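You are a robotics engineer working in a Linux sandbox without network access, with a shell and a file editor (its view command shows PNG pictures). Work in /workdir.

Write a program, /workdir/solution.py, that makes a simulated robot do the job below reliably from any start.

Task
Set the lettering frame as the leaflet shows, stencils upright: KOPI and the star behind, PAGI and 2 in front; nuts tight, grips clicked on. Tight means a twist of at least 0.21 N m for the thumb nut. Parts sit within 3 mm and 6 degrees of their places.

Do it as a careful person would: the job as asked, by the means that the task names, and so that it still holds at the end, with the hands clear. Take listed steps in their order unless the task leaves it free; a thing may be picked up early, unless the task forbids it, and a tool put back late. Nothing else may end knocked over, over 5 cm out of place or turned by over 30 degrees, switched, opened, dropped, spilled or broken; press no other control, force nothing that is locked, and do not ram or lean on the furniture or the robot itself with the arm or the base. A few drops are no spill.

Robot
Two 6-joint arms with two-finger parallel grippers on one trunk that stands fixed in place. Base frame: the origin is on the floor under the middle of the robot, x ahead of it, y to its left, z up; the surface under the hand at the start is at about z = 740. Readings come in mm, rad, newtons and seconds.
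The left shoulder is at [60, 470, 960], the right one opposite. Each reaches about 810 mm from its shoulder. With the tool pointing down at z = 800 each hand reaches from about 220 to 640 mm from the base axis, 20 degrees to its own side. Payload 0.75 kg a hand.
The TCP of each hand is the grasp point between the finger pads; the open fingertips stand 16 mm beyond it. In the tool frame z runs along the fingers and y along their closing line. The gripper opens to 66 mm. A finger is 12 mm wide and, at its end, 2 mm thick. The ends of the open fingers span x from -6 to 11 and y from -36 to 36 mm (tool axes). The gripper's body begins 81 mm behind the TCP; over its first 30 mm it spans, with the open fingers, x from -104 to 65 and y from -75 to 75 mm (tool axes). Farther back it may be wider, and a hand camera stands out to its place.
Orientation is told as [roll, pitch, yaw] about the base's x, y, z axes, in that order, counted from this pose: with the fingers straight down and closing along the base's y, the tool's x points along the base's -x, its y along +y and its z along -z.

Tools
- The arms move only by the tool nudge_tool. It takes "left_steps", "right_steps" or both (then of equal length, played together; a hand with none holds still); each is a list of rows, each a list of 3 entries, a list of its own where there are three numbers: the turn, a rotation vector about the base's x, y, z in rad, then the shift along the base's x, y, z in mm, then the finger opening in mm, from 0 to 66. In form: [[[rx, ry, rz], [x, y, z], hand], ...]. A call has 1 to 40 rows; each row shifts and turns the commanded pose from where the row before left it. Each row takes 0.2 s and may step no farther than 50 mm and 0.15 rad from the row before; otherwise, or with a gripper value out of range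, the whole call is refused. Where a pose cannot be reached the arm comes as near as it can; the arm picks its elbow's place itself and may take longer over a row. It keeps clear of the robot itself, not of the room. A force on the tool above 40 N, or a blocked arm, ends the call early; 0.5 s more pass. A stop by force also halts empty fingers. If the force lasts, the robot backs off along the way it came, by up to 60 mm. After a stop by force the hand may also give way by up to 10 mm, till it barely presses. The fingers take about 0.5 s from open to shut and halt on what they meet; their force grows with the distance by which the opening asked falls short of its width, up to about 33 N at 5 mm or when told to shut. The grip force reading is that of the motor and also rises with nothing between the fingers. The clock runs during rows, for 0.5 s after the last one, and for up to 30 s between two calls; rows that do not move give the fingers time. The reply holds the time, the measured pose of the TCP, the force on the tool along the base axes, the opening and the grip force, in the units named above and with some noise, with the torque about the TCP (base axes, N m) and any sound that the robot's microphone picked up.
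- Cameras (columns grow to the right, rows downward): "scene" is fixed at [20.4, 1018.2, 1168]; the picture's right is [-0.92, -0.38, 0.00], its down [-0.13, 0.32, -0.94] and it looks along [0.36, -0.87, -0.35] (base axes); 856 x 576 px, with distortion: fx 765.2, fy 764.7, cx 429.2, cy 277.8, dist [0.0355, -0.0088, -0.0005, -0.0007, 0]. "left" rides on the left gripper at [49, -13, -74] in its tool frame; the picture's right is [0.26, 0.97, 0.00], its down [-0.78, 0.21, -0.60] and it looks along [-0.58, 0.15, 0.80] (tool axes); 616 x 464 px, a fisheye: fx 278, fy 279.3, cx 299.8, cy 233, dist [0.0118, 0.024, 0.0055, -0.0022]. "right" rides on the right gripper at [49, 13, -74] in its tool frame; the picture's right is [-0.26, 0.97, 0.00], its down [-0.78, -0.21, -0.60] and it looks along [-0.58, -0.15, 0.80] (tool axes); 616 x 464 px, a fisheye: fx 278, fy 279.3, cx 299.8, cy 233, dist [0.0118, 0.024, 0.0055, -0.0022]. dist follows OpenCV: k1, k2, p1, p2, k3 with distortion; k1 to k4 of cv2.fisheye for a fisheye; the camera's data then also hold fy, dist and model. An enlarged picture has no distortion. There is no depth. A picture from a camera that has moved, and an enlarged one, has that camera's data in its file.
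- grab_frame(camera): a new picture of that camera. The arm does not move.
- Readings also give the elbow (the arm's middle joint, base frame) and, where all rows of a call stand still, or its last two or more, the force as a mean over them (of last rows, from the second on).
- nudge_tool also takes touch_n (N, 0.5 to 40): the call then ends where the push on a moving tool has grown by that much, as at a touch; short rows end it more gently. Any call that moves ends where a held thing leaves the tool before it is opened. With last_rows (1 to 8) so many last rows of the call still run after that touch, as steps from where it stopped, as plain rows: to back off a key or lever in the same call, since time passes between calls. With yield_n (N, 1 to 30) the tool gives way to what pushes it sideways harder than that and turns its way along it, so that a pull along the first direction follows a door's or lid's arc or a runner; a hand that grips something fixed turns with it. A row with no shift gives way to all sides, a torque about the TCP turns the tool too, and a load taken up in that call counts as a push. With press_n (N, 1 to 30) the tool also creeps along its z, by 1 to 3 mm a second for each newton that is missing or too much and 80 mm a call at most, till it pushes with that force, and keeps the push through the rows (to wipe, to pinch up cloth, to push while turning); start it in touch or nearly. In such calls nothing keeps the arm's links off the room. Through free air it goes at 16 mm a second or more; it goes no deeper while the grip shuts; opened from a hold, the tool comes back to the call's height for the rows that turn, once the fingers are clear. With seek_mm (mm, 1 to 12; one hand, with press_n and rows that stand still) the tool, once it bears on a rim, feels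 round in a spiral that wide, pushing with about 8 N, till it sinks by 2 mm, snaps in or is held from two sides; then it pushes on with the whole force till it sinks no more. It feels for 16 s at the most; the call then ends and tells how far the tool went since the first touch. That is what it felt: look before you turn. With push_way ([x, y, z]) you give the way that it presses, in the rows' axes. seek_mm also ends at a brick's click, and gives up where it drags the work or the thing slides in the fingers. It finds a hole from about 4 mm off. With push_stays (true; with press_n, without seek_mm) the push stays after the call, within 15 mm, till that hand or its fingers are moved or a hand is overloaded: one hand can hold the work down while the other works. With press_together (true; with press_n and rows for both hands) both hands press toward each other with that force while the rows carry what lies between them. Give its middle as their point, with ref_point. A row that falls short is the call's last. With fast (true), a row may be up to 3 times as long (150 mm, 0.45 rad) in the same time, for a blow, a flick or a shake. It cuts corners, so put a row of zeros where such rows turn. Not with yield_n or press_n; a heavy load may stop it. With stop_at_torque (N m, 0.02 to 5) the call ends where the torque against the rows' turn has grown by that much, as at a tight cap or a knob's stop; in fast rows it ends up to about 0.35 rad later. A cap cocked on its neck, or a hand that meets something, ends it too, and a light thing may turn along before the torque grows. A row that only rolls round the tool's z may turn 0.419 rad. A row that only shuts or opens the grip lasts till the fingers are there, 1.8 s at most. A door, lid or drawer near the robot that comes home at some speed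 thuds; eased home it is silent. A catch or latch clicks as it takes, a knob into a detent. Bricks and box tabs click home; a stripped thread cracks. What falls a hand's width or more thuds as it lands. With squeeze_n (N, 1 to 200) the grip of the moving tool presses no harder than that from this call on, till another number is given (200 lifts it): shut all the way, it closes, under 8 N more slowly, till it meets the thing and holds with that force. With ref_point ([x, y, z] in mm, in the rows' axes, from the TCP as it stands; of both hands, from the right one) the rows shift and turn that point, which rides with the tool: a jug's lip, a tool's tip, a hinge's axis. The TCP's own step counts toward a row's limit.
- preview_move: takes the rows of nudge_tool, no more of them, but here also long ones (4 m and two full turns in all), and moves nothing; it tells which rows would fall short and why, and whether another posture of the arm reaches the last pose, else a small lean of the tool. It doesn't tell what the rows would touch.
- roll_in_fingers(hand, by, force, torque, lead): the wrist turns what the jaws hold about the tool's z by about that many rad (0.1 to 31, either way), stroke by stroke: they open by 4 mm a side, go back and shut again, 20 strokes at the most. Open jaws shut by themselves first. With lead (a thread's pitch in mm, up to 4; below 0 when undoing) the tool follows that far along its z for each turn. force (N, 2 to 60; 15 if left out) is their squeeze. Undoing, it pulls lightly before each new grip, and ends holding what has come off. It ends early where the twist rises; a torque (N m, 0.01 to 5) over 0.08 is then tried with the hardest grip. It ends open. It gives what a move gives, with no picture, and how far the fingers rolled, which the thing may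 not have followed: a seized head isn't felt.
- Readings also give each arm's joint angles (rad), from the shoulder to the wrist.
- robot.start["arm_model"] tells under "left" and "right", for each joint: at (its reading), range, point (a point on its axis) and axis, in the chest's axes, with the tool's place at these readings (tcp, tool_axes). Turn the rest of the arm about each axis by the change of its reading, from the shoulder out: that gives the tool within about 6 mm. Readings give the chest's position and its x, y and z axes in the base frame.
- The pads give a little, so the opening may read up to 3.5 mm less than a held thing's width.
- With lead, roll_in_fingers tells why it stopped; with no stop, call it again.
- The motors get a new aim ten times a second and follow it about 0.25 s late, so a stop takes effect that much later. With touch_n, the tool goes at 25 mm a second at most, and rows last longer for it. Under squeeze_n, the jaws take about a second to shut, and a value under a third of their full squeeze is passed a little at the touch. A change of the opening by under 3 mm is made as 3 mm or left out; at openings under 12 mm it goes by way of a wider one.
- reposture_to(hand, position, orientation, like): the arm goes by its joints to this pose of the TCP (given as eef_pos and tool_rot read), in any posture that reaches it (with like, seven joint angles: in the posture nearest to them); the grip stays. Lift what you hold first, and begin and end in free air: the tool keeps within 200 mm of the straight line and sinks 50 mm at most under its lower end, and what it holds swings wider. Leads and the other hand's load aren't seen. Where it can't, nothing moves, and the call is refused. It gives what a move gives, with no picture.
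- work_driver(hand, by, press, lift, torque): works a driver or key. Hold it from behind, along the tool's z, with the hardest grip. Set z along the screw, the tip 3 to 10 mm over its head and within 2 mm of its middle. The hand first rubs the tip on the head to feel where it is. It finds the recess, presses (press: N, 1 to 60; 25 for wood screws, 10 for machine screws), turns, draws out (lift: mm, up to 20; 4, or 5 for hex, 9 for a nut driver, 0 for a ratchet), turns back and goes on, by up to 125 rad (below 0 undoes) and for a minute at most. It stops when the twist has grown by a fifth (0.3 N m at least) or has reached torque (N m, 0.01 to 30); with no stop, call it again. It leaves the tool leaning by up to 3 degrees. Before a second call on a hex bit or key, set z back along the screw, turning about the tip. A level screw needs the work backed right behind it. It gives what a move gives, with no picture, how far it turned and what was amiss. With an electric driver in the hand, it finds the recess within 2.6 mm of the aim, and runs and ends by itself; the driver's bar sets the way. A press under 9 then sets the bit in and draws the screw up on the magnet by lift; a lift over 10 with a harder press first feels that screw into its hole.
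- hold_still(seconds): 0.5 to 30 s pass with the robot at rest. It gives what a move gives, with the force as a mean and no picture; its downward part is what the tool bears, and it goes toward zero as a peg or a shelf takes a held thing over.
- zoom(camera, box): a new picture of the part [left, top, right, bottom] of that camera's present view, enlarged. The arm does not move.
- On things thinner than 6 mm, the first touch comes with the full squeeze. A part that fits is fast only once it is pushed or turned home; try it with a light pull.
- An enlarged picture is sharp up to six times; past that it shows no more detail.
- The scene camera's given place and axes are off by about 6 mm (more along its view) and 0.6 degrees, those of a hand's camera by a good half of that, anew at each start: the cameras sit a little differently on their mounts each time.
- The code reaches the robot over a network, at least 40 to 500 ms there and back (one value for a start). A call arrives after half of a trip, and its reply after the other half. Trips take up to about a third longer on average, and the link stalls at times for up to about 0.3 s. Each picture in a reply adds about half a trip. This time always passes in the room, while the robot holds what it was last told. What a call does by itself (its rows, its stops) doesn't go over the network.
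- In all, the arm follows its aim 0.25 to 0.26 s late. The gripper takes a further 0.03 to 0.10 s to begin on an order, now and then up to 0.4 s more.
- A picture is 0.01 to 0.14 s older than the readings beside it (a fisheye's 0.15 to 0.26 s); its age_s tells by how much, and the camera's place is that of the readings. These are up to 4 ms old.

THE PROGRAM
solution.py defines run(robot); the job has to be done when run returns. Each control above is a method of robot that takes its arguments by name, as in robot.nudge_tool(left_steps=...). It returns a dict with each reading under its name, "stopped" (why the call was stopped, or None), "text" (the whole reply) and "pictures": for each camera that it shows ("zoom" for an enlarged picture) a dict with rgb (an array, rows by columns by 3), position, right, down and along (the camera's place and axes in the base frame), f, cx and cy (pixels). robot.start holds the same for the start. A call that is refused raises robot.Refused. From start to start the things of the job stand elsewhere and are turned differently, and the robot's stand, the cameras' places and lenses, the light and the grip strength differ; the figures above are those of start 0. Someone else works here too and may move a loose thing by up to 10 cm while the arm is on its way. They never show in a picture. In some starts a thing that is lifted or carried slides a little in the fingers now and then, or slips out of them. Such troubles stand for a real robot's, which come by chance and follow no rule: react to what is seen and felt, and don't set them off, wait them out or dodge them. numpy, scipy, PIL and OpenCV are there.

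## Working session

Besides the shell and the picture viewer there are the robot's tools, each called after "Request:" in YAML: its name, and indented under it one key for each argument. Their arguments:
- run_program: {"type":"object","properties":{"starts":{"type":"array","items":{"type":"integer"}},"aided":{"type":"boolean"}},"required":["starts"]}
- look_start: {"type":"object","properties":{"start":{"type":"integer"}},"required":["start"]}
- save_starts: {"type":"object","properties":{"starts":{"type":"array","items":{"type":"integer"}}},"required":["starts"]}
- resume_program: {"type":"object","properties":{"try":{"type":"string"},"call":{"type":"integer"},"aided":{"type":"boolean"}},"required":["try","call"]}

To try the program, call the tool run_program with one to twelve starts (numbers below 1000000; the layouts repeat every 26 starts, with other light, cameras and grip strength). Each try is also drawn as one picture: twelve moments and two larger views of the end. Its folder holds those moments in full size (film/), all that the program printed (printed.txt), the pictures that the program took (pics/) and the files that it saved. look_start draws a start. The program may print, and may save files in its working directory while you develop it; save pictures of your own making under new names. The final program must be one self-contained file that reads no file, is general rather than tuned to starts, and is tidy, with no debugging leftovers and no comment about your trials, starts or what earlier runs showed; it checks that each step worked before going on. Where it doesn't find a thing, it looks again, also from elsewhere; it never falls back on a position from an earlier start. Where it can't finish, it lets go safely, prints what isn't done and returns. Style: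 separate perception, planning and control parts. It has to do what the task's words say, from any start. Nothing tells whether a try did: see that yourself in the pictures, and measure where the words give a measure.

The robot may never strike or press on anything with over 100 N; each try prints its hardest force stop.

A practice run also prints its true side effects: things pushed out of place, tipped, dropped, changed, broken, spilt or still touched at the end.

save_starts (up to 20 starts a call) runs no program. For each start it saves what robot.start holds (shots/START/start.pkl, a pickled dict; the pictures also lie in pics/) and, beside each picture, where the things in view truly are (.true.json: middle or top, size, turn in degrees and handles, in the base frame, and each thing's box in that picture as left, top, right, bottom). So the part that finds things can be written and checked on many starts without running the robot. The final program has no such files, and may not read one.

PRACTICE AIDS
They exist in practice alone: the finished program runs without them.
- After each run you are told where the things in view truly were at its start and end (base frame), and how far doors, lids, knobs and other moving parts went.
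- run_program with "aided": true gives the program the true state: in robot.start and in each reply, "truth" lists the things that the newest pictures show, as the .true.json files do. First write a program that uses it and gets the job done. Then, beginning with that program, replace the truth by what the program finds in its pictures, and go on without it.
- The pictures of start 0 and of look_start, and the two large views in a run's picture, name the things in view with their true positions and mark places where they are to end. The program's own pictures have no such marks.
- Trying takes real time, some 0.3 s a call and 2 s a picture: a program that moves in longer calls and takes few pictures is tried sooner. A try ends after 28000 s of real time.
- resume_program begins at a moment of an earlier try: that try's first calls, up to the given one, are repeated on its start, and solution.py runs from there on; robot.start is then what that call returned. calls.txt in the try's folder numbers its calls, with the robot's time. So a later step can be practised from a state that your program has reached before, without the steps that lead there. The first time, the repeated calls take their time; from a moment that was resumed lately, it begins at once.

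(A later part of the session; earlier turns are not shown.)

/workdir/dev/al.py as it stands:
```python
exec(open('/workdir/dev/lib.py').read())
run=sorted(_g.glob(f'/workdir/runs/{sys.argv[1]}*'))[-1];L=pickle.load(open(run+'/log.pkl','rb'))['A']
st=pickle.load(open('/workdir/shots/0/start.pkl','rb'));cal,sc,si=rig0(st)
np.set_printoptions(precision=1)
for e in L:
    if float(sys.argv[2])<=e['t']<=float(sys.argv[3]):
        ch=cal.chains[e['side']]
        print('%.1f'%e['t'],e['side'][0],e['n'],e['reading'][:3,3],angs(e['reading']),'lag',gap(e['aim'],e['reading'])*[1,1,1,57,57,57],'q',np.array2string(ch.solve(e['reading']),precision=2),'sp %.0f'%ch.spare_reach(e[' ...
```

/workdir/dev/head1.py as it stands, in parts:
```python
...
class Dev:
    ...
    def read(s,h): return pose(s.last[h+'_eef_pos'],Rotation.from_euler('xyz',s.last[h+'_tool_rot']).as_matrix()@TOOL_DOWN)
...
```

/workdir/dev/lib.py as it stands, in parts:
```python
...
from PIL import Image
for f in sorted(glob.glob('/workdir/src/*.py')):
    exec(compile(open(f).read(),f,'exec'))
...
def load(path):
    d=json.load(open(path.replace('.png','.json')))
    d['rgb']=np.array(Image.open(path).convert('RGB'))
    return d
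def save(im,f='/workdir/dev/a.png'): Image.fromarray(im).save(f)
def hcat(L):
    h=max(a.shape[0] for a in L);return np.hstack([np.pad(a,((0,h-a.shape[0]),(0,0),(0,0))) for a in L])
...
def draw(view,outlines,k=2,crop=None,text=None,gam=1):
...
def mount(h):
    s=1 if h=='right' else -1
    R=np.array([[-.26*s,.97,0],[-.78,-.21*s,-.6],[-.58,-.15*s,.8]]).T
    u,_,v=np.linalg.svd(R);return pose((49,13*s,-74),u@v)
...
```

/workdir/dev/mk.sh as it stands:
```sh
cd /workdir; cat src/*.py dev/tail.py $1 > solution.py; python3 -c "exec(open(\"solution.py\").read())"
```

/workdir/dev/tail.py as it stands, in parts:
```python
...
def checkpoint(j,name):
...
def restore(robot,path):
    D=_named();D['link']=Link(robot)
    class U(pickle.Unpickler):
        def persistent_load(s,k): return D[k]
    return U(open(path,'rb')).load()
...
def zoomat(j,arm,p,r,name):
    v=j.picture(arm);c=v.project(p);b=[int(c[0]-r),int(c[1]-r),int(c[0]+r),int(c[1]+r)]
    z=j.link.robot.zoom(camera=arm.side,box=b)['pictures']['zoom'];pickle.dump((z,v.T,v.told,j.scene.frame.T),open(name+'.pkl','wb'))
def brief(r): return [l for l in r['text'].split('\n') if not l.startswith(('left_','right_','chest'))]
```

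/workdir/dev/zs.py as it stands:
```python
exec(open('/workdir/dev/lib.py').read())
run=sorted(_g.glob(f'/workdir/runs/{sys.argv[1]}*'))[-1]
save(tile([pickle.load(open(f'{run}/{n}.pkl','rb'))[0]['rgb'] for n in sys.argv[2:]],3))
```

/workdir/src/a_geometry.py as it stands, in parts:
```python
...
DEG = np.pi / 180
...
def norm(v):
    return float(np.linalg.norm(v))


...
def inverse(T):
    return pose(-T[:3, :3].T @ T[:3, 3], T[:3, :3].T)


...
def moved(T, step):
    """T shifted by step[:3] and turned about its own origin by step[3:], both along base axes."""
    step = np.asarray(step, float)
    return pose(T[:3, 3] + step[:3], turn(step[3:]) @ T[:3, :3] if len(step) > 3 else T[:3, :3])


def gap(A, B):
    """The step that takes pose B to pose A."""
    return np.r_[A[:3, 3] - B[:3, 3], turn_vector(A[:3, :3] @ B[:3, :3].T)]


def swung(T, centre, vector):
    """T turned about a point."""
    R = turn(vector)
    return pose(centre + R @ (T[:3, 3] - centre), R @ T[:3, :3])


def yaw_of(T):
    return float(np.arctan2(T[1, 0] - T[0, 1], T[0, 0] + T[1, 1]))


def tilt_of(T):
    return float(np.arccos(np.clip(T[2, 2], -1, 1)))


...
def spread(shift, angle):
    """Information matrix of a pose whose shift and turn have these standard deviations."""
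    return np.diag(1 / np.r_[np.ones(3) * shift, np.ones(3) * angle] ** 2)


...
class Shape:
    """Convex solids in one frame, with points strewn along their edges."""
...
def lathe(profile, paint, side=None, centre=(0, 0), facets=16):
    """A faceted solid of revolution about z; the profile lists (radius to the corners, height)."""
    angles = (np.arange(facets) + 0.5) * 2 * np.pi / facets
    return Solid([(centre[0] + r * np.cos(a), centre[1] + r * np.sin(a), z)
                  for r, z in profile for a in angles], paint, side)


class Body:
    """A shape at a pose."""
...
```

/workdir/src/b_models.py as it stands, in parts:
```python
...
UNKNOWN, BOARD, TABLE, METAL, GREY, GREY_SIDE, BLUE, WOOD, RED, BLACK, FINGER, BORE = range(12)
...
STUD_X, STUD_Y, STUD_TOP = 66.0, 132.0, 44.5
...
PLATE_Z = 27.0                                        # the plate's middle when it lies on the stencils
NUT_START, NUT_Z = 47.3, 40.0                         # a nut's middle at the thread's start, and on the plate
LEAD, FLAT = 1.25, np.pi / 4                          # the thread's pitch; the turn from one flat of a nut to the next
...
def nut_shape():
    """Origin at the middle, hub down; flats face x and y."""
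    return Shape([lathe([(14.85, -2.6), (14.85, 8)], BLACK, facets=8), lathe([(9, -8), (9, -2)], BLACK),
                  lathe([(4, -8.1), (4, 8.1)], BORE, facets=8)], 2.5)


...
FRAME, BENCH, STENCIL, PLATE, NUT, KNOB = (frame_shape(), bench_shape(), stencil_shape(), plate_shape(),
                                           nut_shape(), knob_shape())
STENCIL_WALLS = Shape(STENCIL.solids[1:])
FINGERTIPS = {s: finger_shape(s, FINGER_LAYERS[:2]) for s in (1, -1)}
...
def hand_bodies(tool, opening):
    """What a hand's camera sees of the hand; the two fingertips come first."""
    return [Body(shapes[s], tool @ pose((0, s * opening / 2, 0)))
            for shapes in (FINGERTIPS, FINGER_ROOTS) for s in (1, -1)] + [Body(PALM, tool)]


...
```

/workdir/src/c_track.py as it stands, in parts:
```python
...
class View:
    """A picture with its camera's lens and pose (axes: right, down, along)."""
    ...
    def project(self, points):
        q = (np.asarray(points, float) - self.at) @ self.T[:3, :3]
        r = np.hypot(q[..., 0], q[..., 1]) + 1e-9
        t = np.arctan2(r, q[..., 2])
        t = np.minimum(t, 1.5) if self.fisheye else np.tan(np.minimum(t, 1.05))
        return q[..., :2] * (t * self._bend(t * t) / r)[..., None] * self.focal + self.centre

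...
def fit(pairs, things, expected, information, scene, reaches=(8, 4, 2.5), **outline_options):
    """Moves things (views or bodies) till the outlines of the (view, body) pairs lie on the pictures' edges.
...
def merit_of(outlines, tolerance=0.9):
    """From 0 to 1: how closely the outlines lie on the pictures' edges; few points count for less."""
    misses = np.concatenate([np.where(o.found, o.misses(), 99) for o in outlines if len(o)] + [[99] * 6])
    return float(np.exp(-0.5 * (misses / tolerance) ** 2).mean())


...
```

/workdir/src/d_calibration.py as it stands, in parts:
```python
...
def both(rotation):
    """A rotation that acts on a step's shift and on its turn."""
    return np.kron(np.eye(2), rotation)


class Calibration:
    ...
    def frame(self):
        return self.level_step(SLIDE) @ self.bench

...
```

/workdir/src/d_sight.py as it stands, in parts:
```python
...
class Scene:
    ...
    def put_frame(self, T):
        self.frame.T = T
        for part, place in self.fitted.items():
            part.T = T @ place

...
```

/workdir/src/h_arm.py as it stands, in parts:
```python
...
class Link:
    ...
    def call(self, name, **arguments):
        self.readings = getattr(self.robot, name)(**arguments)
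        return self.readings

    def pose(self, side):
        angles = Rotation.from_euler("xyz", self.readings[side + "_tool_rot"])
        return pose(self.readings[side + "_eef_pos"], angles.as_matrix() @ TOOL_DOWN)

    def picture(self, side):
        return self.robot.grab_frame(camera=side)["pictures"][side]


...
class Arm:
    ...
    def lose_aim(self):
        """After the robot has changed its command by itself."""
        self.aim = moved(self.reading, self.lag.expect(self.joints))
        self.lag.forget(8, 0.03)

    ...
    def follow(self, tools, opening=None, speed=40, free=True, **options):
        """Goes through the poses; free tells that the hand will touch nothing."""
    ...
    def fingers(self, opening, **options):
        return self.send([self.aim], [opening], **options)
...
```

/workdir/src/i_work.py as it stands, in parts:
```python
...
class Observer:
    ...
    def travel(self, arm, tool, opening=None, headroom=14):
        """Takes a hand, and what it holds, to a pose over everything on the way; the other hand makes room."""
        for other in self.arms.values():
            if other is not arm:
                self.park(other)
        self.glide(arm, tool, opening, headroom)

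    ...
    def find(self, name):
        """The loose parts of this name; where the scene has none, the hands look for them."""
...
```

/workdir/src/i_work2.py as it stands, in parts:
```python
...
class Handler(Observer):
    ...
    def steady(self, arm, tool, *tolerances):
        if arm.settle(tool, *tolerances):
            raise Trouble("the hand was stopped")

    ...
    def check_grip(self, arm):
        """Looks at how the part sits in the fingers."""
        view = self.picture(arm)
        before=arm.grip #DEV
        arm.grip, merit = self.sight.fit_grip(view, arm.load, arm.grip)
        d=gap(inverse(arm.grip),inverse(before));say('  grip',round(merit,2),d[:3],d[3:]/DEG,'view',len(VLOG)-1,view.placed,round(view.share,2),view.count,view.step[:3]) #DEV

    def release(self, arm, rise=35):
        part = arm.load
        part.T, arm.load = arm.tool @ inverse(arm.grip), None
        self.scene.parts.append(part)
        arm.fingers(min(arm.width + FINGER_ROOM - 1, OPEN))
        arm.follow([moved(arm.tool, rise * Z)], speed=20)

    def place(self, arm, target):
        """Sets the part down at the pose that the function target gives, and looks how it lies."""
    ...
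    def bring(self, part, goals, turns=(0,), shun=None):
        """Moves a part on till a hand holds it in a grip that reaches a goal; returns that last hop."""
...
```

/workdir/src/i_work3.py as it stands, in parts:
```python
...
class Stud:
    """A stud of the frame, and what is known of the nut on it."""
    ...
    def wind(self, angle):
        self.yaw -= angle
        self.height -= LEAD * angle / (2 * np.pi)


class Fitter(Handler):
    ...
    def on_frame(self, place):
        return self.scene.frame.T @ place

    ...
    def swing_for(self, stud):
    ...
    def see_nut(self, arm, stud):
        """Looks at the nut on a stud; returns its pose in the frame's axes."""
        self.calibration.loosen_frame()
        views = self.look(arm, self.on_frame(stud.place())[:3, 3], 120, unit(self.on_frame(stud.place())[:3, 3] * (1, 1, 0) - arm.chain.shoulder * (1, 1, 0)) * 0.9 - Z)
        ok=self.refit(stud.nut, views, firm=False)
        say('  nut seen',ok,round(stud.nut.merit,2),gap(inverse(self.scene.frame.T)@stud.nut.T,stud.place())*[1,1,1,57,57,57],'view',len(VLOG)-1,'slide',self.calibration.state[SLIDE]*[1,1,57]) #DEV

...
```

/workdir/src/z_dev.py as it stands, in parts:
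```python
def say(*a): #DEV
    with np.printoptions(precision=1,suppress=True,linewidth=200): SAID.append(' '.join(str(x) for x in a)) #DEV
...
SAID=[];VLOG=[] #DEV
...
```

View /workdir/runs/020_start2/film.png

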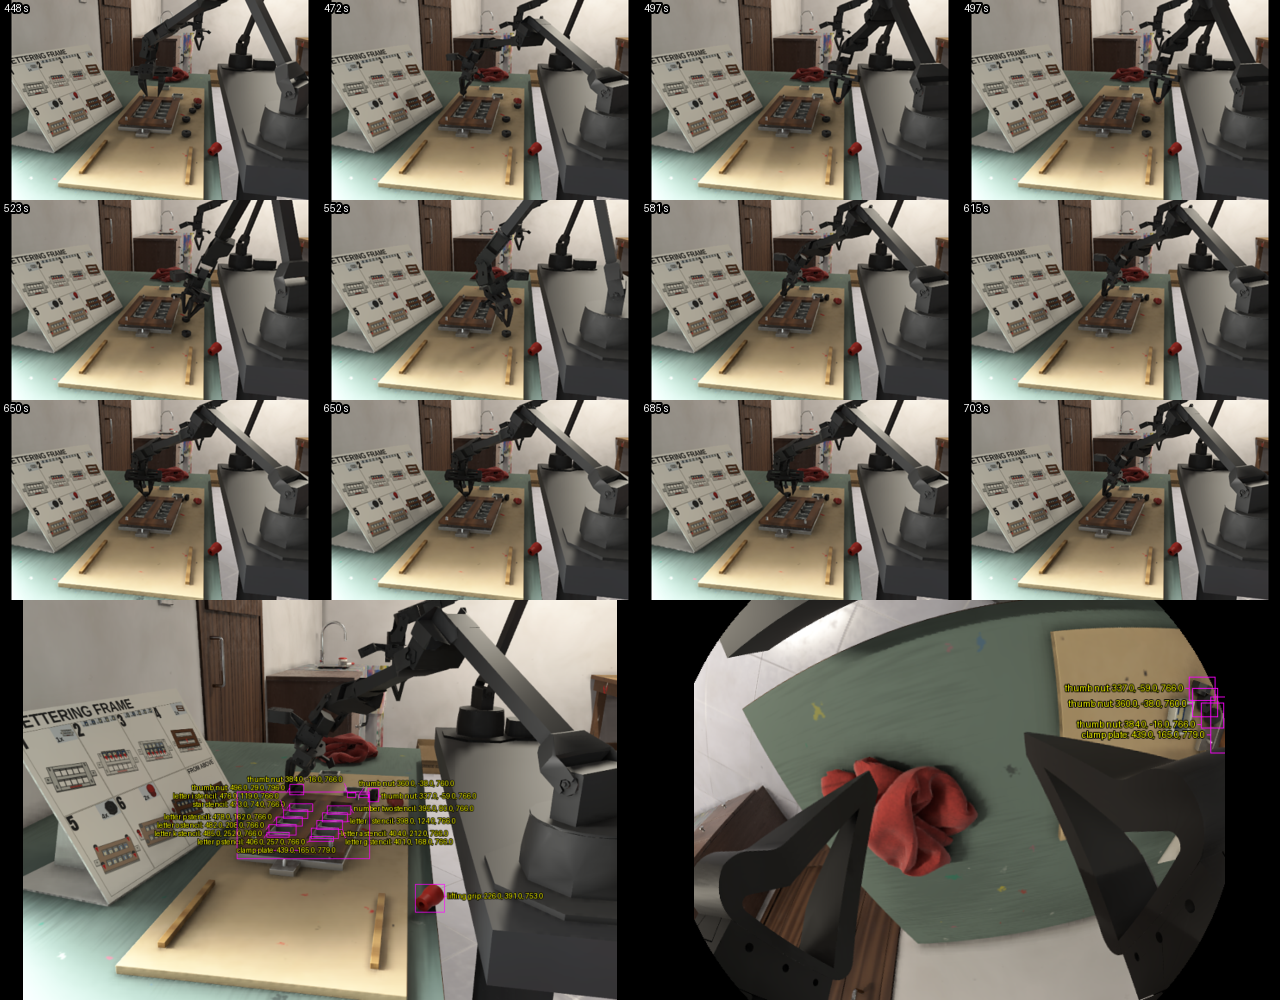

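```bash
cd /workdir; python3 dev/al.py 020 559 665 | cut -c1-200
```

```text
559.9 l 2 [312.9 322.  802.1] [-157   23    0] lag [ 6.6 -2.5  2.2 -1.1 -2.4  0.5] q [ 0.35  0.35  2.13  0.32  0.99 -2.6 ] sp 258 F [ 1.3 -0.7 -4.3] 26.8 [ 0.   0.4 -0.1] 
564.9 l 21 [519.   32.9 840.3] [ 0 21  1] lag [ 2.9 -4.6  3.5  0.4 -0.5  0.5] q [ 0.85  1.02  0.68 -0.31  1.21  0.93] sp 17 F [-9.2 10.2  0.4] 26.8 [-0.1  0.8 -0.3] 
566.1 l 2 [519.4  29.8 820.9] [ 0 20  1] lag [ 4.6 -1.8  3.7  0.2 -0.1  0.6] q [ 0.85  1.09  0.61 -0.29  1.23  0.92] sp 12 F [-10.1  10.6   0. ] 26.8 [-0.5 -2.3 -0.2] 
566.9 l 1 [521.7  31.  823.5] [ 1 20  1] lag [ 3.5 -2.3  3.9 -0.  -0.4  0.5] q [ 0.84  1.1   0.58 -0.29  1.25  0.91] sp 10 F [-8.9 10.4  0.6] 26.8 [ 1.8 -1.   2.4] 
567.7 l 1 [520.7  31.3 819.2] [ 1 20  1] lag [ 5.2 -4.  22.  -0.9 -1.5  0.6] q [ 0.85  1.1   0.6  -0.29  1.24  0.92] sp 11 F [ 11.4 -13.8  -1.8] 26.8 [ 0.8 -0.8 -2. ] 
568.8 l 1 [521.2  32.9 819.6] [ 1 20  1] lag [ 4.5 -5.5 22.  -1.  -1.2  0.4] q [ 0.85  1.09  0.62 -0.3   1.23  0.92] sp 12 F [  9.4 -10.5  -3.3] 26.8 [ 1.3  0.8 -1.6] 
569.6 l 1 [520.7  32.9 819.7] [ 1 20  1] lag [ 4.6 -6.6 23.7 -1.2 -1.3  0.1] q [ 0.85  1.09  0.62 -0.29  1.23  0.93] sp 12 F [ 0.6 -2.1 -4. ] 26.8 [ 0.8  0.8 -1.5] 
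570.4 l 1 [521.6  31.  825.5] [ 1 20  1] lag [ 3.8 -5.7 19.5 -1.1 -1.3  0.1] q [ 0.85  1.09  0.59 -0.29  1.25  0.91] sp 10 F [-2.3  1.5 -2.2] 26.8 [ 1.7 -1.   4.4] 
571.2 l 1 [519.9  32.1 822.1] [ 0 20  1] lag [ 4.1 -5.8 19.4 -1.  -1.3  0.5] q [ 0.85  1.08  0.62 -0.29  1.23  0.92] sp 12 F [ 12.5 -14.6  -2.6] 26.8 [ 0. -0.  1.] 
572.8 l 5 [518.3  32.1 814. ] [ 0 20  1] lag [ 3.1 -2.3 -4.6  0.6  0.1  0.9] q [ 0.85  1.07  0.66 -0.3   1.2   0.93] sp 14 F [-5.3  6.2  7.6] 26.8 [0. 0. 0.] 
575.4 l 10 [518.1  33.1 813.4] [-45  19   0] lag [ 7.4 -5.1 15.6 -0.8 -2.3  0.3] q [ 0.76  0.95  0.91  0.01  0.94 -0.02] sp 36 F [ 5.5 -6.   2.3] 26.8 [0. 0. 0.] 
576.8 l 1 [518.2  32.7 812.7] [-45  20   0] lag [ 7.3 -4.7 16.3 -0.7 -2.2  0.3] q [ 0.76  0.95  0.91  0.01  0.94 -0.03] sp 36 F [ 6.  -5.6 -0.1] 35.0 [0. 0. 0.] 
577.9 l 2 [517.4  32.  845.8] [-45  19   0] lag [ 7.4 -4.4 25.6 -1.1 -2.8  0.3] q [ 0.76  0.91  0.87  0.02  1.02 -0.03] sp 34 F [ 2.4 -1.3 -4.3] 35.0 [-0.7 -0.6 -1.8] 
580.4 l 7 [516.3  31.9 829. ] [ 1 29  1] lag [ 4.2 -2.4  4.3  0.  -0.5  0.6] q [ 0.89  0.96  0.87 -0.47  1.04  1.09] sp 32 F [-8.   9.2  0.9] 38.9 [-2.2 -1.  -2.3] 
581.4 l 2 [516.7  32.2 812.5] [ 1 30  1] lag [ 4.2 -0.2 -2.3  0.6  0.1  0.6] q [ 0.89  0.98  0.9  -0.49  1.    1.11] sp 33 F [ 1.  -0.7  2.5] 38.9 [-2.  -0.8  1.1] 
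582.2 l 1 [517.5  33.4 810.6] [ 1 29  1] lag [ 6.1 -2.8  3.7  0.1 -0.2  0.5] q [ 0.89  0.99  0.89 -0.49  1.    1.11] sp 32 F [-7.5  9.9  1.6] 38.9 [-1.1  0.4 -0.8] 
583.2 l 1 [517.6  32.6 810.3] [ 1 29  1] lag [ 6.  -2.   4.   0.2 -0.2  0.6] q [ 0.89  0.99  0.89 -0.48  1.    1.11] sp 32 F [-5.4  6.8  2.9] 26.8 [0. 0. 0.] 
587.6 l 15 [517.9  32.6 810.6] [-90  29  -1] lag [ 6.4 -2.4  4.6 -0.6 -2.   0.7] q [ 0.63  1.01  0.84  0.49  1.04 -1.13] sp 28 F [-9.8  6.4 -0.5] 26.8 [0. 0. 0.] 
589.5 l 1 [517.9  33.  810.3] [-90  29  -1] lag [ 6.4 -2.8  4.9 -0.7 -1.9  0.8] q [ 0.63  1.01  0.84  0.49  1.04 -1.13] sp 28 F [-3.9  2.3 -0.2] 38.9 [0. 0. 0.] 
592.7 l 13 [516.7  32.7 811.8] [ 1 29  1] lag [ 4.9 -4.2  2.5  0.1 -0.3  0.4] q [ 0.89  0.99  0.89 -0.49  1.    1.11] sp 32 F [-7.1  8.9  1.2] 38.9 [-1.4 -0.1  0.7] 
593.5 l 1 [516.7  32.5 811.3] [ 1 29  1] lag [ 5.6 -3.5  2.9  0.  -0.4  0.6] q [ 0.89  0.99  0.89 -0.48  1.    1.1 ] sp 32 F [-5.7  7.6  1.4] 38.9 [-1.4 -0.3  0.2] 
594.4 l 1 [518.1  32.5 811. ] [ 1 29  1] lag [ 5.  -3.1  3.1 -0.2 -0.4  0.6] q [ 0.89  0.99  0.88 -0.48  1.01  1.1 ] sp 31 F [-6.8  8.3  1.1] 38.9 [ 0.  -0.3 -0.1] 
595.4 l 1 [518.5  32.2 811. ] [ 1 30  1] lag [ 4.6 -2.8  3.1 -0.1 -0.1  0.7] q [ 0.89  0.99  0.88 -0.49  1.    1.11] sp 31 F [-4.9  5.5  5.6] 26.8 [0. 0. 0.] 
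599.0 l 15 [516.9  30.9 811.3] [-91  29  -1] lag [ 7.1 -0.7  3.4 -0.5 -1.9  1.2] q [ 0.64  1.01  0.84  0.49  1.05 -1.14] sp 27 F [-13.6  10.1   2. ] 26.8 [0. 0. 0.] 
600.9 l 1 [516.9  31.4 811.1] [-91  29  -1] lag [ 7.1 -1.2  3.6 -0.6 -1.9  1.3] q [ 0.64  1.01  0.84  0.49  1.05 -1.14] sp 27 F [-4.   2.9 -0.6] 38.9 [0. 0. 0.] 
604.3 l 13 [518.4  32.2 810.9] [ 0 29  1] lag [ 2.9 -3.7  2.9  0.2 -0.3  0.6] q [ 0.89  0.99  0.89 -0.48  0.99  1.1 ] sp 32 F [-5.9  7.4  1.5] 38.9 [ 1.  -0.5  0.2] 
605.3 l 1 [518.5  32.4 810.9] [ 0 29  1] lag [ 2.8 -3.9  2.9  0.2 -0.2  0.4] q [ 0.89  0.99  0.89 -0.48  0.99  1.1 ] sp 32 F [-4.6  6.9  1. ] 26.8 [0. 0. 0.] 
609.7 l 15 [514.8  28.9 811.2] [-91  29  -1] lag [ 8.4  1.1  3.2 -0.4 -1.7  1.1] q [ 0.64  1.01  0.85  0.49  1.03 -1.14] sp 29 F [-9.5  6.3  1.6] 26.8 [0. 0. 0.] 
611.5 l 1 [514.8  29.4 810.9] [-91  29  -1] lag [ 8.4  0.6  3.5 -0.6 -1.7  1.4] q [ 0.64  1.01  0.85  0.49  1.04 -1.14] sp 28 F [-4.7  2.1 -0.4] 38.7 [0. 0. 0.] 
614.8 l 13 [516.3  33.1 809.7] [ 0 29  1] lag [ 3.3 -4.5  3.7  0.1 -0.4  0.5] q [ 0.89  0.98  0.9  -0.48  0.99  1.1 ] sp 34 F [-6.9  8.9  1.9] 38.7 [ 0.4  0.4 -0.8] 
615.8 l 1 [516.3  32.6 809.7] [ 0 29  1] lag [ 3.3 -4.   3.7 -0.  -0.2  0.5] q [ 0.89  0.98  0.9  -0.49  0.99  1.11] sp 33 F [-3.8  5.9  0.8] 26.8 [0. 0. 0.] 
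619.8 l 15 [513.6  30.2 809.9] [-91  29  -1] lag [ 8.  -0.2  4.2 -0.5 -1.8  1.3] q [ 0.64  1.    0.86  0.49  1.03 -1.15] sp 29 F [-13.1  10.4   4.3] 26.8 [0. 0. 0.] 
621.6 l 1 [513.1  30.4 809.6] [-91  29  -1] lag [ 8.5 -0.4  4.5 -0.7 -1.8  1.5] q [ 0.64  1.    0.86  0.49  1.04 -1.15] sp 29 F [-2.8  2.6 -0.4] 38.7 [0. 0. 0.] 
624.9 l 13 [514.6  32.  810.6] [ 0 29  1] lag [ 3.7 -3.3  2.5  0.1 -0.5  0.7] q [ 0.89  0.98  0.91 -0.48  0.99  1.1 ] sp 34 F [-7.6  9.1  0.9] 38.7 [-0.1 -0.9  0.5] 
625.9 l 1 [514.9  32.2 810.4] [ 0 29  1] lag [ 3.4 -3.5  2.7  0.1 -0.4  0.4] q [ 0.89  0.98  0.91 -0.49  0.99  1.11] sp 34 F [-5.6  6.6  0.4] 26.8 [0. 0. 0.] 
629.3 l 14 [511.6  29.8 810.6] [-91  29  -1] lag [ 8.6  0.5  3.1 -0.4 -1.7  1.2] q [ 0.64  0.99  0.88  0.5   1.02 -1.15] sp 31 F [-10.2   6.5   1.6] 26.8 [0. 0. 0.] 
631.1 l 1 [511.3  30.  810.3] [-91  29  -1] lag [ 8.9  0.3  3.4 -0.6 -1.6  1.4] q [ 0.64  0.99  0.88  0.49  1.02 -1.15] sp 31 F [-3.4  1.7 -0.2] 38.7 [0. 0. 0.] 
634.4 l 13 [513.6  32.  810.1] [ 0 29  1] lag [ 4.6 -3.2  2.7  0.2 -0.4  0.7] q [ 0.89  0.97  0.92 -0.49  0.98  1.11] sp 35 F [-6.3  9.2  1.4] 38.7 [-1.1 -0.8  0.3] 
635.1 l 1 [514.   31.8 810.6] [ 0 29  1] lag [ 4.8 -2.5  2.1  0.1 -0.3  0.6] q [ 0.89  0.98  0.91 -0.49  0.98  1.11] sp 35 F [-6.   7.5  1.7] 38.7 [-0.7 -1.   0.8] 
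636.1 l 1 [514.4  32.  810.7] [ 0 29  1] lag [ 4.4 -2.7  2.   0.1 -0.3  0.6] q [ 0.89  0.98  0.91 -0.49  0.98  1.11] sp 35 F [-3.9  3.6  1.1] 26.8 [0. 0. 0.] 
640.0 l 15 [510.4  28.1 810.8] [-91  29  -1] lag [10.1  2.2  2.5 -0.6 -2.   1.4] q [ 0.65  1.    0.87  0.49  1.03 -1.14] sp 30 F [-8.4  4.8  3.5] 26.8 [0. 0. 0.] 
641.8 l 1 [510.4  28.6 810.5] [-91  29  -1] lag [10.1  1.7  2.8 -0.7 -2.   1.4] q [ 0.65  1.    0.87  0.49  1.03 -1.14] sp 30 F [-4.2  2.3 -0.3] 38.7 [0. 0. 0.] 
645.0 l 13 [514.7  30.2 809.4] [ 0 29  1] lag [ 3.8 -1.7  3.   0.2 -0.5  0.6] q [ 0.89  0.99  0.9  -0.48  0.99  1.1 ] sp 33 F [-7.4  8.1  1.2] 38.7 [ 0.  -2.2 -0.1] 
645.9 l 1 [514.8  31.2 809.8] [ 0 29  1] lag [ 5.2 -3.7 19.2 -1.2 -1.4  0.4] q [ 0.89  0.99  0.89 -0.48  1.    1.1 ] sp 33 F [ 6.  -6.9 -2.4] 38.7 [ 0.1 -1.2  0.3] 
646.8 l 1 [515.3  31.3 810. ] [ 0 29  1] lag [ 4.7 -3.8 19.  -1.  -1.4  0.3] q [ 0.89  0.99  0.9  -0.48  0.99  1.1 ] sp 33 F [  8.8 -10.2  -0.4] 26.8 [0. 0. 0.] 
650.5 l 15 [509.2  25.5 810.1] [-91  30  -1] lag [10.9  5.2  2.8 -0.3 -1.8  1.7] q [ 0.65  1.    0.87  0.5   1.03 -1.15] sp 30 F [-12.8   8.9   4.1] 26.8 [0. 0. 0.] 
652.1 l 1 [509.4  26.1 809.5] [-91  29  -1] lag [10.7  4.6  3.4 -0.5 -1.7  1.7] q [ 0.65  1.    0.87  0.5   1.03 -1.15] sp 30 F [-2.3  2.4 -0.1] 38.7 [0. 0. 0.] 
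655.6 l 14 [514.9  32.3 831.4] [-1 30  1] lag [ 1.6 -1.7 -2.3  0.7  0.1  0.7] q [ 0.89  0.94  0.92 -0.47  1.    1.08] sp 37 F [-1.2  2.   2.7] 38.7 [0.4 0.4 2.4] 
656.7 l 2 [514.5  32.5 808.6] [ 0 29  1] lag [ 4.1 -4.8  3.4 -0.3 -0.8  0.2] q [ 0.89  0.98  0.91 -0.48  0.98  1.1 ] sp 34 F [-6.9  8.4  1. ] 38.7 [-0.2  0.6 -0.6] 
657.6 l 1 [514.8  31.8 808.8] [ 0 29  1] lag [ 3.8 -4.1  3.2 -0.1 -0.7  0.4] q [ 0.89  0.98  0.91 -0.48  0.98  1.1 ] sp 34 F [-2.1  1.   2.4] 26.8 [0. 0. 0.] 
661.1 l 14 [507.8  25.3 809. ] [-91  29  -1] lag [12.4  4.6  3.6 -0.5 -2.   1.7] q [ 0.65  1.    0.87  0.5   1.03 -1.14] sp 30 F [-13.9   8.6   2.9] 26.8 [0. 0. 0.] 
662.9 l 1 [507.8  25.8 808.5] [-91  29  -2] lag [12.4  4.1  4.1 -0.8 -2.1  1.8] q [ 0.65  1.    0.86  0.49  1.04 -1.14] sp 29 F [-2.8  2.3  0.5] 38.7 [0. 0. 0.] 
```

```bash
cd /workdir; cat > dev/exp10.py <<'E'
RESUME='/workdir/runs/014_start2/plate.ckpt'
def main(j):
    s=j.s=Stud(66,-132)
    goal=j.on_frame(s.place(NUT_START+5));nut=min(j.find('nut'),key=lambda p:norm(p.at-goal[:3,3]))
    hop=j.bring(nut,[(goal,0)],(0,-FLAT),[]);s.yaw=yaw_of(inverse(j.scene.frame.T)@hop.place@inverse(hop.grip));arm=j.arms[hop.side]
    tool=lambda h:j.on_frame(s.place(h))@arm.grip
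    j.travel(arm,tool(NUT_START+28));j.check_grip(arm);zoomat(j,arm,j.on_frame(s.place(NUT_START+8))[:3,3],80,'hover')
    j.steady(arm,tool(NUT_START+8),.6,2);zoomat(j,arm,j.on_frame(s.place(NUT_START+3))[:3,3],70,'low');checkpoint(j,'hover')
    j.steady(arm,moved(tool(NUT_START+8),(1,1,0)),.6,2)
    say(gap(arm.tool,tool(NUT_START))[:3])
    r=j.link.call('nudge_tool',left_steps=[[[0,0,0],[0,0,0],0]]*2,press_n=6,seek_mm=5,push_way=[0,0,-1]);say(brief(r));say(gap(arm.tool,tool(NUT_START))*[1,1,1,57,57,57],arm.force,gap(arm.aim,arm.reading)[:3])
    arm.fingers(0);say(gap(arm.tool,tool(NUT_START))*[1,1,1,57,57,57],arm.force)
    arm.lose_aim();low=moved(arm.tool,-2*Z);middle=(arm.tool@inverse(arm.grip))[:3,3]
    arm.follow([swung(low, middle, -Z * angle) for angle in np.linspace(0, FLAT, 6)], speed=25, free=False);say('turned',gap(arm.tool,tool(NUT_START))[:3],arm.force)
    s.nut,s.height=arm.load,NUT_START;s.wind(FLAT);j.release(arm);j.scene.fitted[s.nut]=s.place()
    arm,sw=j.swing_for(s);j.see_nut(arm,s);checkpoint(j,'on')
    m=j.on_frame(s.place(NUT_START+25))[:3,3]
    j.travel(arm,sw.tool(m,0),39)
    for opt in ({},dict(stop_at_torque=.3)):
        for way in (1,-1):
            L=[]
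            for a in np.linspace(0,sw.span,7)[::way][1:]:
                arm.follow([sw.tool(m,a)],speed=30,free=False,**opt);L.append(gap(arm.tool,sw.tool(m,a))[:3])
            say(opt,way,*L)
    print('\n'.join(SAID))
E
sh dev/mk.sh dev/exp10.py
```

```text
(no output)
```

Request:
resume_program:
  try: "014_start2"
  call: 307

```text
start 2: the program ran to its end; ended at 537 s after 53 calls; force stops 0; side effects: none; picture: runs/021_start2/film.png
truly, at the start (base frame, mm): letter k stencil middle [463.0, -162.0, 760.0], turned -90.0 degrees; letter o stencil middle [297.0, -234.0, 760.0], turned -90.0 degrees; letter p stencil middle [546.0, -90.0, 760.0], turned -90.0 degrees; letter i stencil middle [380.0, -162.0, 760.0], turned -90.0 degrees; star stencil middle [546.0, -234.0, 760.0], turned -90.0 degrees; letter p stencil middle [297.0, -90.0, 760.0], turned -90.0 degrees; letter a stencil middle [380.0, -234.0, 760.0], turned -90.0 degrees; letter g stencil middle [546.0, -162.0, 760.0], turned -90.0 degrees; letter i stencil middle [463.0, -90.0, 760.0], turned -90.0 degrees; number two stencil middle [297.0, -162.0, 760.0], turned -90.0 degrees; clamp plate middle [421.0, 485.0, 765.0], turned 0.0 degrees; thumb nut middle [321.0, 196.0, 760.0], turned 5.0 degrees; thumb nut middle [312.0, 319.0, 760.0], turned 1.0 degrees; thumb nut middle [302.0, 99.0, 760.0], turned -73.0 degrees; thumb nut middle [284.0, 41.0, 760.0], turned 135.0 degrees; lifting grip middle [226.0, 391.0, 753.0], turned 166.0 degrees
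truly, at the end (base frame, mm): letter k stencil middle [490.0, 249.0, 766.0], turned -90.0 degrees; letter o stencil middle [490.0, 205.0, 766.0], turned -90.0 degrees; letter p stencil middle [490.0, 160.0, 766.0], turned -90.0 degrees; letter i stencil middle [412.0, 116.0, 766.0], turned -90.0 degrees; star stencil middle [490.0, 71.0, 766.0], turned -90.0 degrees; letter p stencil middle [411.0, 249.0, 766.0], turned -90.0 degrees; letter a stencil middle [412.0, 204.0, 766.0], turned -90.0 degrees; letter g stencil middle [412.0, 161.0, 766.0], turned -90.0 degrees; letter i stencil middle [490.0, 116.0, 766.0], turned -89.0 degrees; number two stencil middle [412.0, 71.0, 766.0], turned -90.0 degrees; clamp plate middle [450.0, 160.0, 779.0], turned 90.0 degrees; thumb nut middle [321.0, 196.0, 760.0], turned 5.0 degrees; thumb nut middle [312.0, 319.0, 760.0], turned 1.0 degrees; thumb nut middle [502.0, 24.0, 795.0], turned 87.0 degrees; thumb nut middle [284.0, 41.0, 760.0], turned 135.0 degrees; lifting grip middle [226.0, 391.0, 753.0], turned 166.0 degrees
pick nut left 27.5 [173  21   0] seen 0.71 [-1.  -0.7  0.3] t 457.5
  miss [-0.5 -0.7 -0.4] opening 26.8 shift [ 0.1 -0.2 -0. ]
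  grip 0.81 [ 0.6 -0.2 -1. ] [-0.1 -1.2 -0.2] view 1 True 1.0 54 [0. 0. 0.]
CHECKPOINT hover t 473.0
[1.1 0.8 8.6]
['time: 493.4', "left joints allow a turn about the tool's z of: [4.014, -2.094]", 'the left tool went since the first touch: [-4.7, 2.5, -0.1]']
[-2.9  3.1  5.4 -0.9 -1.4  1.1] [10.6 -8.8  8.1] [ 9.  -5.6  6. ]
[-3.3  3.1  5.4 -0.9 -1.5  1. ] [ 8.8 -7.5  8.8]
turned [-11.1  -0.3   5. ] [0.9 0.5 3.6]
swing left 30 90
  nut seen False 0.03 [ 0.  0. -0.  0.  0.  0.] view 4 slide [-0.2  0.4 -0.1]
CHECKPOINT on t 501.8
{} 1 [-1.1  1.4 -0.8] [-0.9  2.  -0.9] [-2.   1.  -1.9] [-1.5  1.1 -2. ] [-2.4  1.8 -1.4] [-1.9  2.  -0.1]
{} -1 [-1.2  0.5  0.2] [-1.7  0.2 -1. ] [-1.   1.3 -1.6] [-1.4  1.4 -1.4] [-2.2  1.  -2.1] [-1.4  1.2 -0.9]
{'stop_at_torque': 0.3} 1 [-2.3  1.9 -1.3] [-0.9  2.  -1.5] [-1.5  3.  -2.1] [-2.3  1.4 -2. ] [-0.8  2.2 -1.9] [-2.   1.4 -0.9]
{'stop_at_torque': 0.3} -1 [-1.2  0.4 -0.7] [-0.8  1.  -2.4] [-1.5  0.2 -2.4] [-2.4  0.5 -1.4] [-1.7  0.1 -1.9] [-1.7  0.3 -1.2]
```

```bash
cd /workdir; python3 dev/zs.py 021 hover low; grep -n " 473.0 " runs/021_start2/calls.txt
```

```text
323:323 473.0 s nudge_tool
```

View /workdir/dev/a.png

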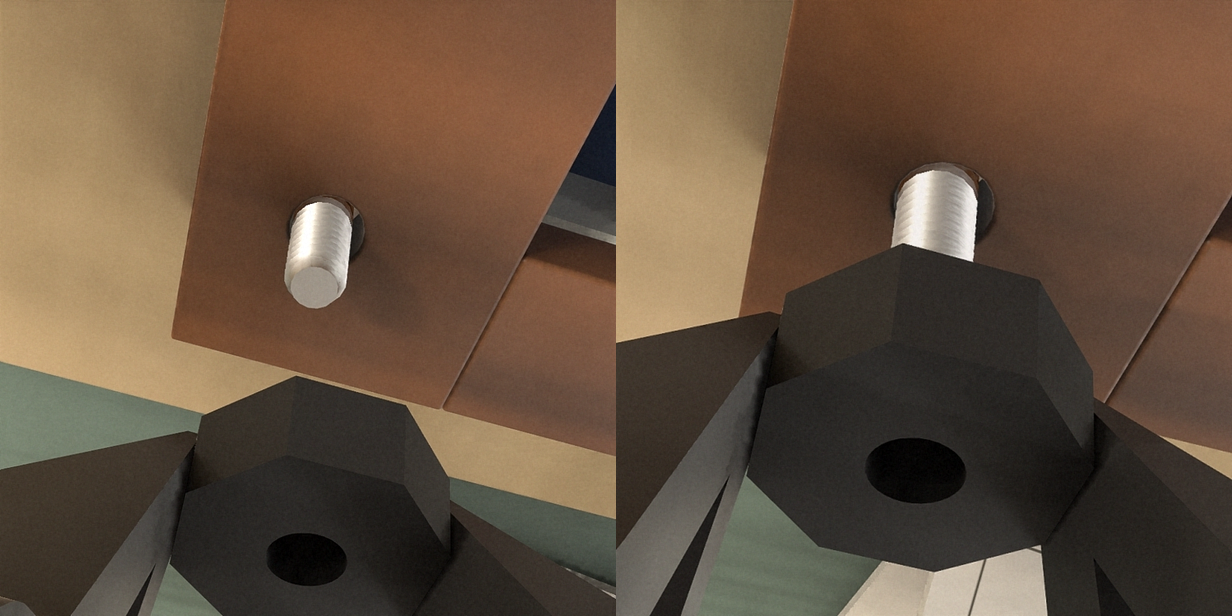

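```bash
cd /workdir; cat >> dev/lib.py <<'E'
exec(open('/workdir/dev/tail.py').read().split('def dump')[0])
class FakeRobot:
    def __init__(s,st): s.start=st
def offline(path,s=0): return restore(FakeRobot(pickle.load(open(f'/workdir/shots/{s}/start.pkl','rb'))),path)
E
cat > dev/t15.py <<'E'
exec(open('/workdir/dev/lib.py').read())
j=offline('runs/021_start2/hover.ckpt');arm=j.arms['left'];ims=[]
STUD=Shape([lathe([(4.1,PLATE_Z+5),(4.1,STUD_TOP-1.1),(3,STUD_TOP)],METAL,facets=12)],1.0)
for n in ('hover','low'):
    z,T,told,F=pickle.load(open(f'runs/021_start2/{n}.pkl','rb'));print({k:v for k,v in z.items() if k!='rgb'})
    v=View(z);v.T=T@inverse(told)@v.told;tool=T@inverse(j.calibration.mount('left'));j.scene.put_frame(F)
    v.carried=hand_bodies(inverse(v.T)@tool,26.8)
    held=Body(NUT,tool@inverse(arm.grip));h0=held.T;ax=both(tool[:3,:3])
    o,c=fit([(v,held)],[held],[held.T],ax@spread((2,1,2),np.array([1.5,4,1.5])*DEG)@ax.T,j.scene.bodies,(24,12,6,3),behind=METAL)
    print('nut',merit_of(o,1.5),gap(held.T,h0)*[1,1,1,57,57,57],np.sqrt(np.diag(c))[:3],'tilt',tilt_of(held.T)/DEG)
    v.carried.append(Body(NUT,inverse(v.T)@held.T))
    s=Body(STUD,F@pose((66,-132,0)));s0=s.T
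    o2,c=fit([(v,s)],[s],[s.T],spread((2,2,.01),1e-4),[b for b in j.scene.bodies if b is not j.scene.frame],(24,12,6,3))
    print('stud',merit_of(o2,1.5),len(o2[0]),gap(s.T,s0)[:3],np.sqrt(np.diag(c))[:3])
    ims.append(draw(v,o+o2,1))
save(hcat(ims))
E
python3 dev/t15.py
```

```text
{'position': array([451. ,  20.5, 889.9]), 'right': array([-0.25,  0.96, -0.08]), 'down': array([0.49, 0.2 , 0.85]), 'along': array([ 0.83,  0.17, -0.52]), 'f': 892.4, 'cx': 278.9, 'cy': 666.8, 'age_s': 0.18}
nut 0.6725978407240336 [-0.43  0.11  0.41 -0.   -1.52 -0.13] [0.23 0.09 0.21] tilt 3.250911981776289
stud 0.6331612006617061 46 [-0.84 -0.18 -0.  ] [0.11 0.07 0.01]
{'position': array([452.3,  17.8, 871.9]), 'right': array([-0.25,  0.97, -0.07]), 'down': array([0.52, 0.19, 0.83]), 'along': array([ 0.82,  0.17, -0.55]), 'f': 1103.9, 'cx': 265.7, 'cy': 603.2, 'age_s': 0.194}
nut 0.6986615817130852 [-0.73  0.04  0.68  0.09 -1.09 -0.14] [0.2  0.06 0.18] tilt 1.0681943711724224
stud 0.6607256252350199 25 [-0.32 -0.01 -0.  ] [0.09 0.05 0.01]
```

View /workdir/dev/a.png

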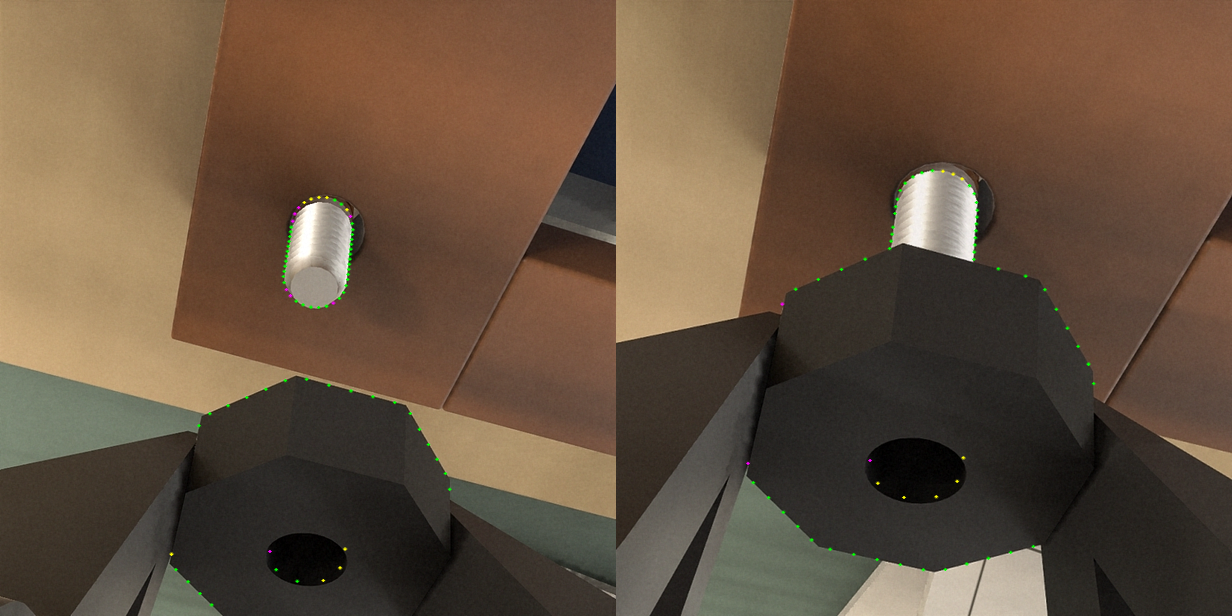

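```bash
cd /workdir; python3 - <<'E'
def sub(f,a,b):
    p='/workdir/src/'+f+'.py';s=open(p).read();assert a in s,(f,a);open(p,'w').write(s.replace(a,b,1))
sub('b_models','lathe([(4, -8.1), (4, 8.1)], BORE, facets=8)], 2.5)','lathe([(4.7, -8.1), (4.7, 8.1)], BORE, facets=12)], 2.0)')
sub('b_models','STENCIL_WALLS =','STUD = Shape([lathe([(4.1, PLATE_Z + 7), (4.1, STUD_TOP - 1.1), (3, STUD_TOP)], METAL, facets=12)], 1.0)\nSTENCIL_WALLS =')
E
cat > dev/exp10.py <<'E'
RESUME='/workdir/runs/021_start2/hover.ckpt'
def measure(j,arm,s):
    w=j.picture(arm);c=w.project(j.on_frame(s.place(NUT_START+12))[:3,3]);r=90
    z=j.link.robot.zoom(camera=arm.side,box=[int(c[0]-r),int(c[1]-r),int(c[0]+r),int(c[1]+r)])['pictures']['zoom']
    v=View(z);v.T=w.T@inverse(w.told)@v.told;tool=j.sight.tool(w);v.carried=hand_bodies(inverse(v.T)@tool,arm.opening)
    held=Body(NUT,tool@inverse(arm.grip));h0=held.T;ax=both(tool[:3,:3])
    o,c=fit([(v,held)],[held],[held.T],ax@spread((2,1,2),np.array([1.5,4,1.5])*DEG)@ax.T,j.scene.bodies,(24,12,6,3),behind=METAL)
    arm.grip=inverse(held.T)@tool;v.carried.append(Body(NUT,inverse(v.T)@held.T))
    b=Body(STUD,j.on_frame(pose((s.x,s.y,0))));s0=b.T
    o2,c=fit([(v,b)],[b],[b.T],spread((2,2,.01),1e-4),[b for b in j.scene.bodies if b is not j.scene.frame],(24,12,6,3))
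    off=gap(b.T,s0)[:3]+gap(arm.tool,tool)[:3]
    say('nut',round(merit_of(o,1.5),2),gap(held.T,h0)*[1,1,1,57,57,57],'stud',round(merit_of(o2,1.5),2),gap(b.T,s0)[:3],off);return off
def main(j):
    s=j.s;arm=j.arms['left']
    tool=lambda h:j.on_frame(s.place(h))@arm.grip
    j.steady(arm,tool(NUT_START+22),1,2);off=measure(j,arm,s)
    T=lambda h,d=(0,0):moved(tool(h),off+np.r_[d,0])
    for k,d in enumerate([(0,0),(2,0),(-2,0),(0,2),(0,-2),(1,1),(-1,1),(1,-1),(-1,-1),(0,0),(1,0),(-1,0),(0,1),(0,-1),(0,0)]):
        t=j.link.readings['time'];j.steady(arm,T(NUT_START+9,d),.5,1.5);a=gap(arm.tool,T(NUT_START))[:3];L=[]
        for h in (6,3,0,-2):
            arm.follow([T(NUT_START+h,d)],speed=3,free=h>5);L.append(gap(arm.tool,T(NUT_START))[:3])
        F=arm.force;arm.follow([T(NUT_START+11,d)],speed=5,free=False);up=gap(arm.tool,T(NUT_START))[2]
        say(d,a,*L,'Fz %.0f up %.1f'%(F[2],up),round(j.link.readings['time']-t))
        if up<6: break
        if k%5==4: j.steady(arm,tool(NUT_START+22),1,2);off=measure(j,arm,s)
    print('\n'.join(SAID))
E
sh dev/mk.sh dev/exp10.py
```

```text
(no output)
```

Request:
resume_program:
  try: "021_start2"
  call: 323

```text
start 2: the program ran to its end; ended at 500 s after 29 calls; force stops 0; side effects: lf nut2 is still touched; picture: runs/022_start2/film.png
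truly, at the start (base frame, mm): letter k stencil middle [463.0, -162.0, 760.0], turned -90.0 degrees; letter o stencil middle [297.0, -234.0, 760.0], turned -90.0 degrees; letter p stencil middle [546.0, -90.0, 760.0], turned -90.0 degrees; letter i stencil middle [380.0, -162.0, 760.0], turned -90.0 degrees; star stencil middle [546.0, -234.0, 760.0], turned -90.0 degrees; letter p stencil middle [297.0, -90.0, 760.0], turned -90.0 degrees; letter a stencil middle [380.0, -234.0, 760.0], turned -90.0 degrees; letter g stencil middle [546.0, -162.0, 760.0], turned -90.0 degrees; letter i stencil middle [463.0, -90.0, 760.0], turned -90.0 degrees; number two stencil middle [297.0, -162.0, 760.0], turned -90.0 degrees; clamp plate middle [421.0, 485.0, 765.0], turned 0.0 degrees; thumb nut middle [321.0, 196.0, 760.0], turned 5.0 degrees; thumb nut middle [312.0, 319.0, 760.0], turned 1.0 degrees; thumb nut middle [302.0, 99.0, 760.0], turned -73.0 degrees; thumb nut middle [284.0, 41.0, 760.0], turned 135.0 degrees; lifting grip middle [226.0, 391.0, 753.0], turned 166.0 degrees
truly, at the end (base frame, mm): letter k stencil middle [488.0, 248.0, 766.0], turned -92.0 degrees; letter o stencil middle [487.0, 204.0, 766.0], turned -91.0 degrees; letter p stencil middle [486.0, 159.0, 766.0], turned -91.0 degrees; letter i stencil middle [407.0, 117.0, 766.0], turned -92.0 degrees; star stencil middle [483.0, 70.0, 766.0], turned -92.0 degrees; letter p stencil middle [409.0, 250.0, 766.0], turned -91.0 degrees; letter a stencil middle [409.0, 205.0, 766.0], turned -91.0 degrees; letter g stencil middle [408.0, 162.0, 766.0], turned -92.0 degrees; letter i stencil middle [485.0, 115.0, 766.0], turned -91.0 degrees; number two stencil middle [405.0, 73.0, 766.0],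 turned -91.0 degrees; clamp plate middle [446.0, 161.0, 779.0], turned 89.0 degrees; thumb nut middle [321.0, 196.0, 760.0], turned 5.0 degrees; thumb nut middle [312.0, 319.0, 760.0], turned 1.0 degrees; thumb nut middle [510.0, 26.0, 804.0], turned 112.0 degrees; thumb nut middle [284.0, 41.0, 760.0], turned 135.0 degrees; lifting grip middle [226.0, 391.0, 753.0], turned 166.0 degrees
nut 0.78 [-0.6  0.1  0.4  0.  -1.5 -0.3] stud 0.65 [-1.5 -0.5 -0. ] [-1.9 -0.3 -0.4]
(0, 0) [0.6 0.3 8.5] [ 1.3 -0.4  8.8] [ 1.4 -0.6  8.8] [ 1.9 -1.3  6.6] [ 1.8 -1.2  6.1] Fz 9 up 7.2 9
(2, 0) [2.4 0.3 9.3] [ 3.4 -0.5  6.1] [ 3.5 -0.5  6. ] [ 3.9 -0.7  5.9] [ 4.  -1.   6.1] Fz 12 up 7.9 7
(-2, 0) [-1.8  0.4 10.2] [-1.9  0.2  6.1] [-1.3  0.2  2.2] [-1.3  0.   2.2] [-1.1 -0.1  2. ] Fz 9 up 5.8 9
```

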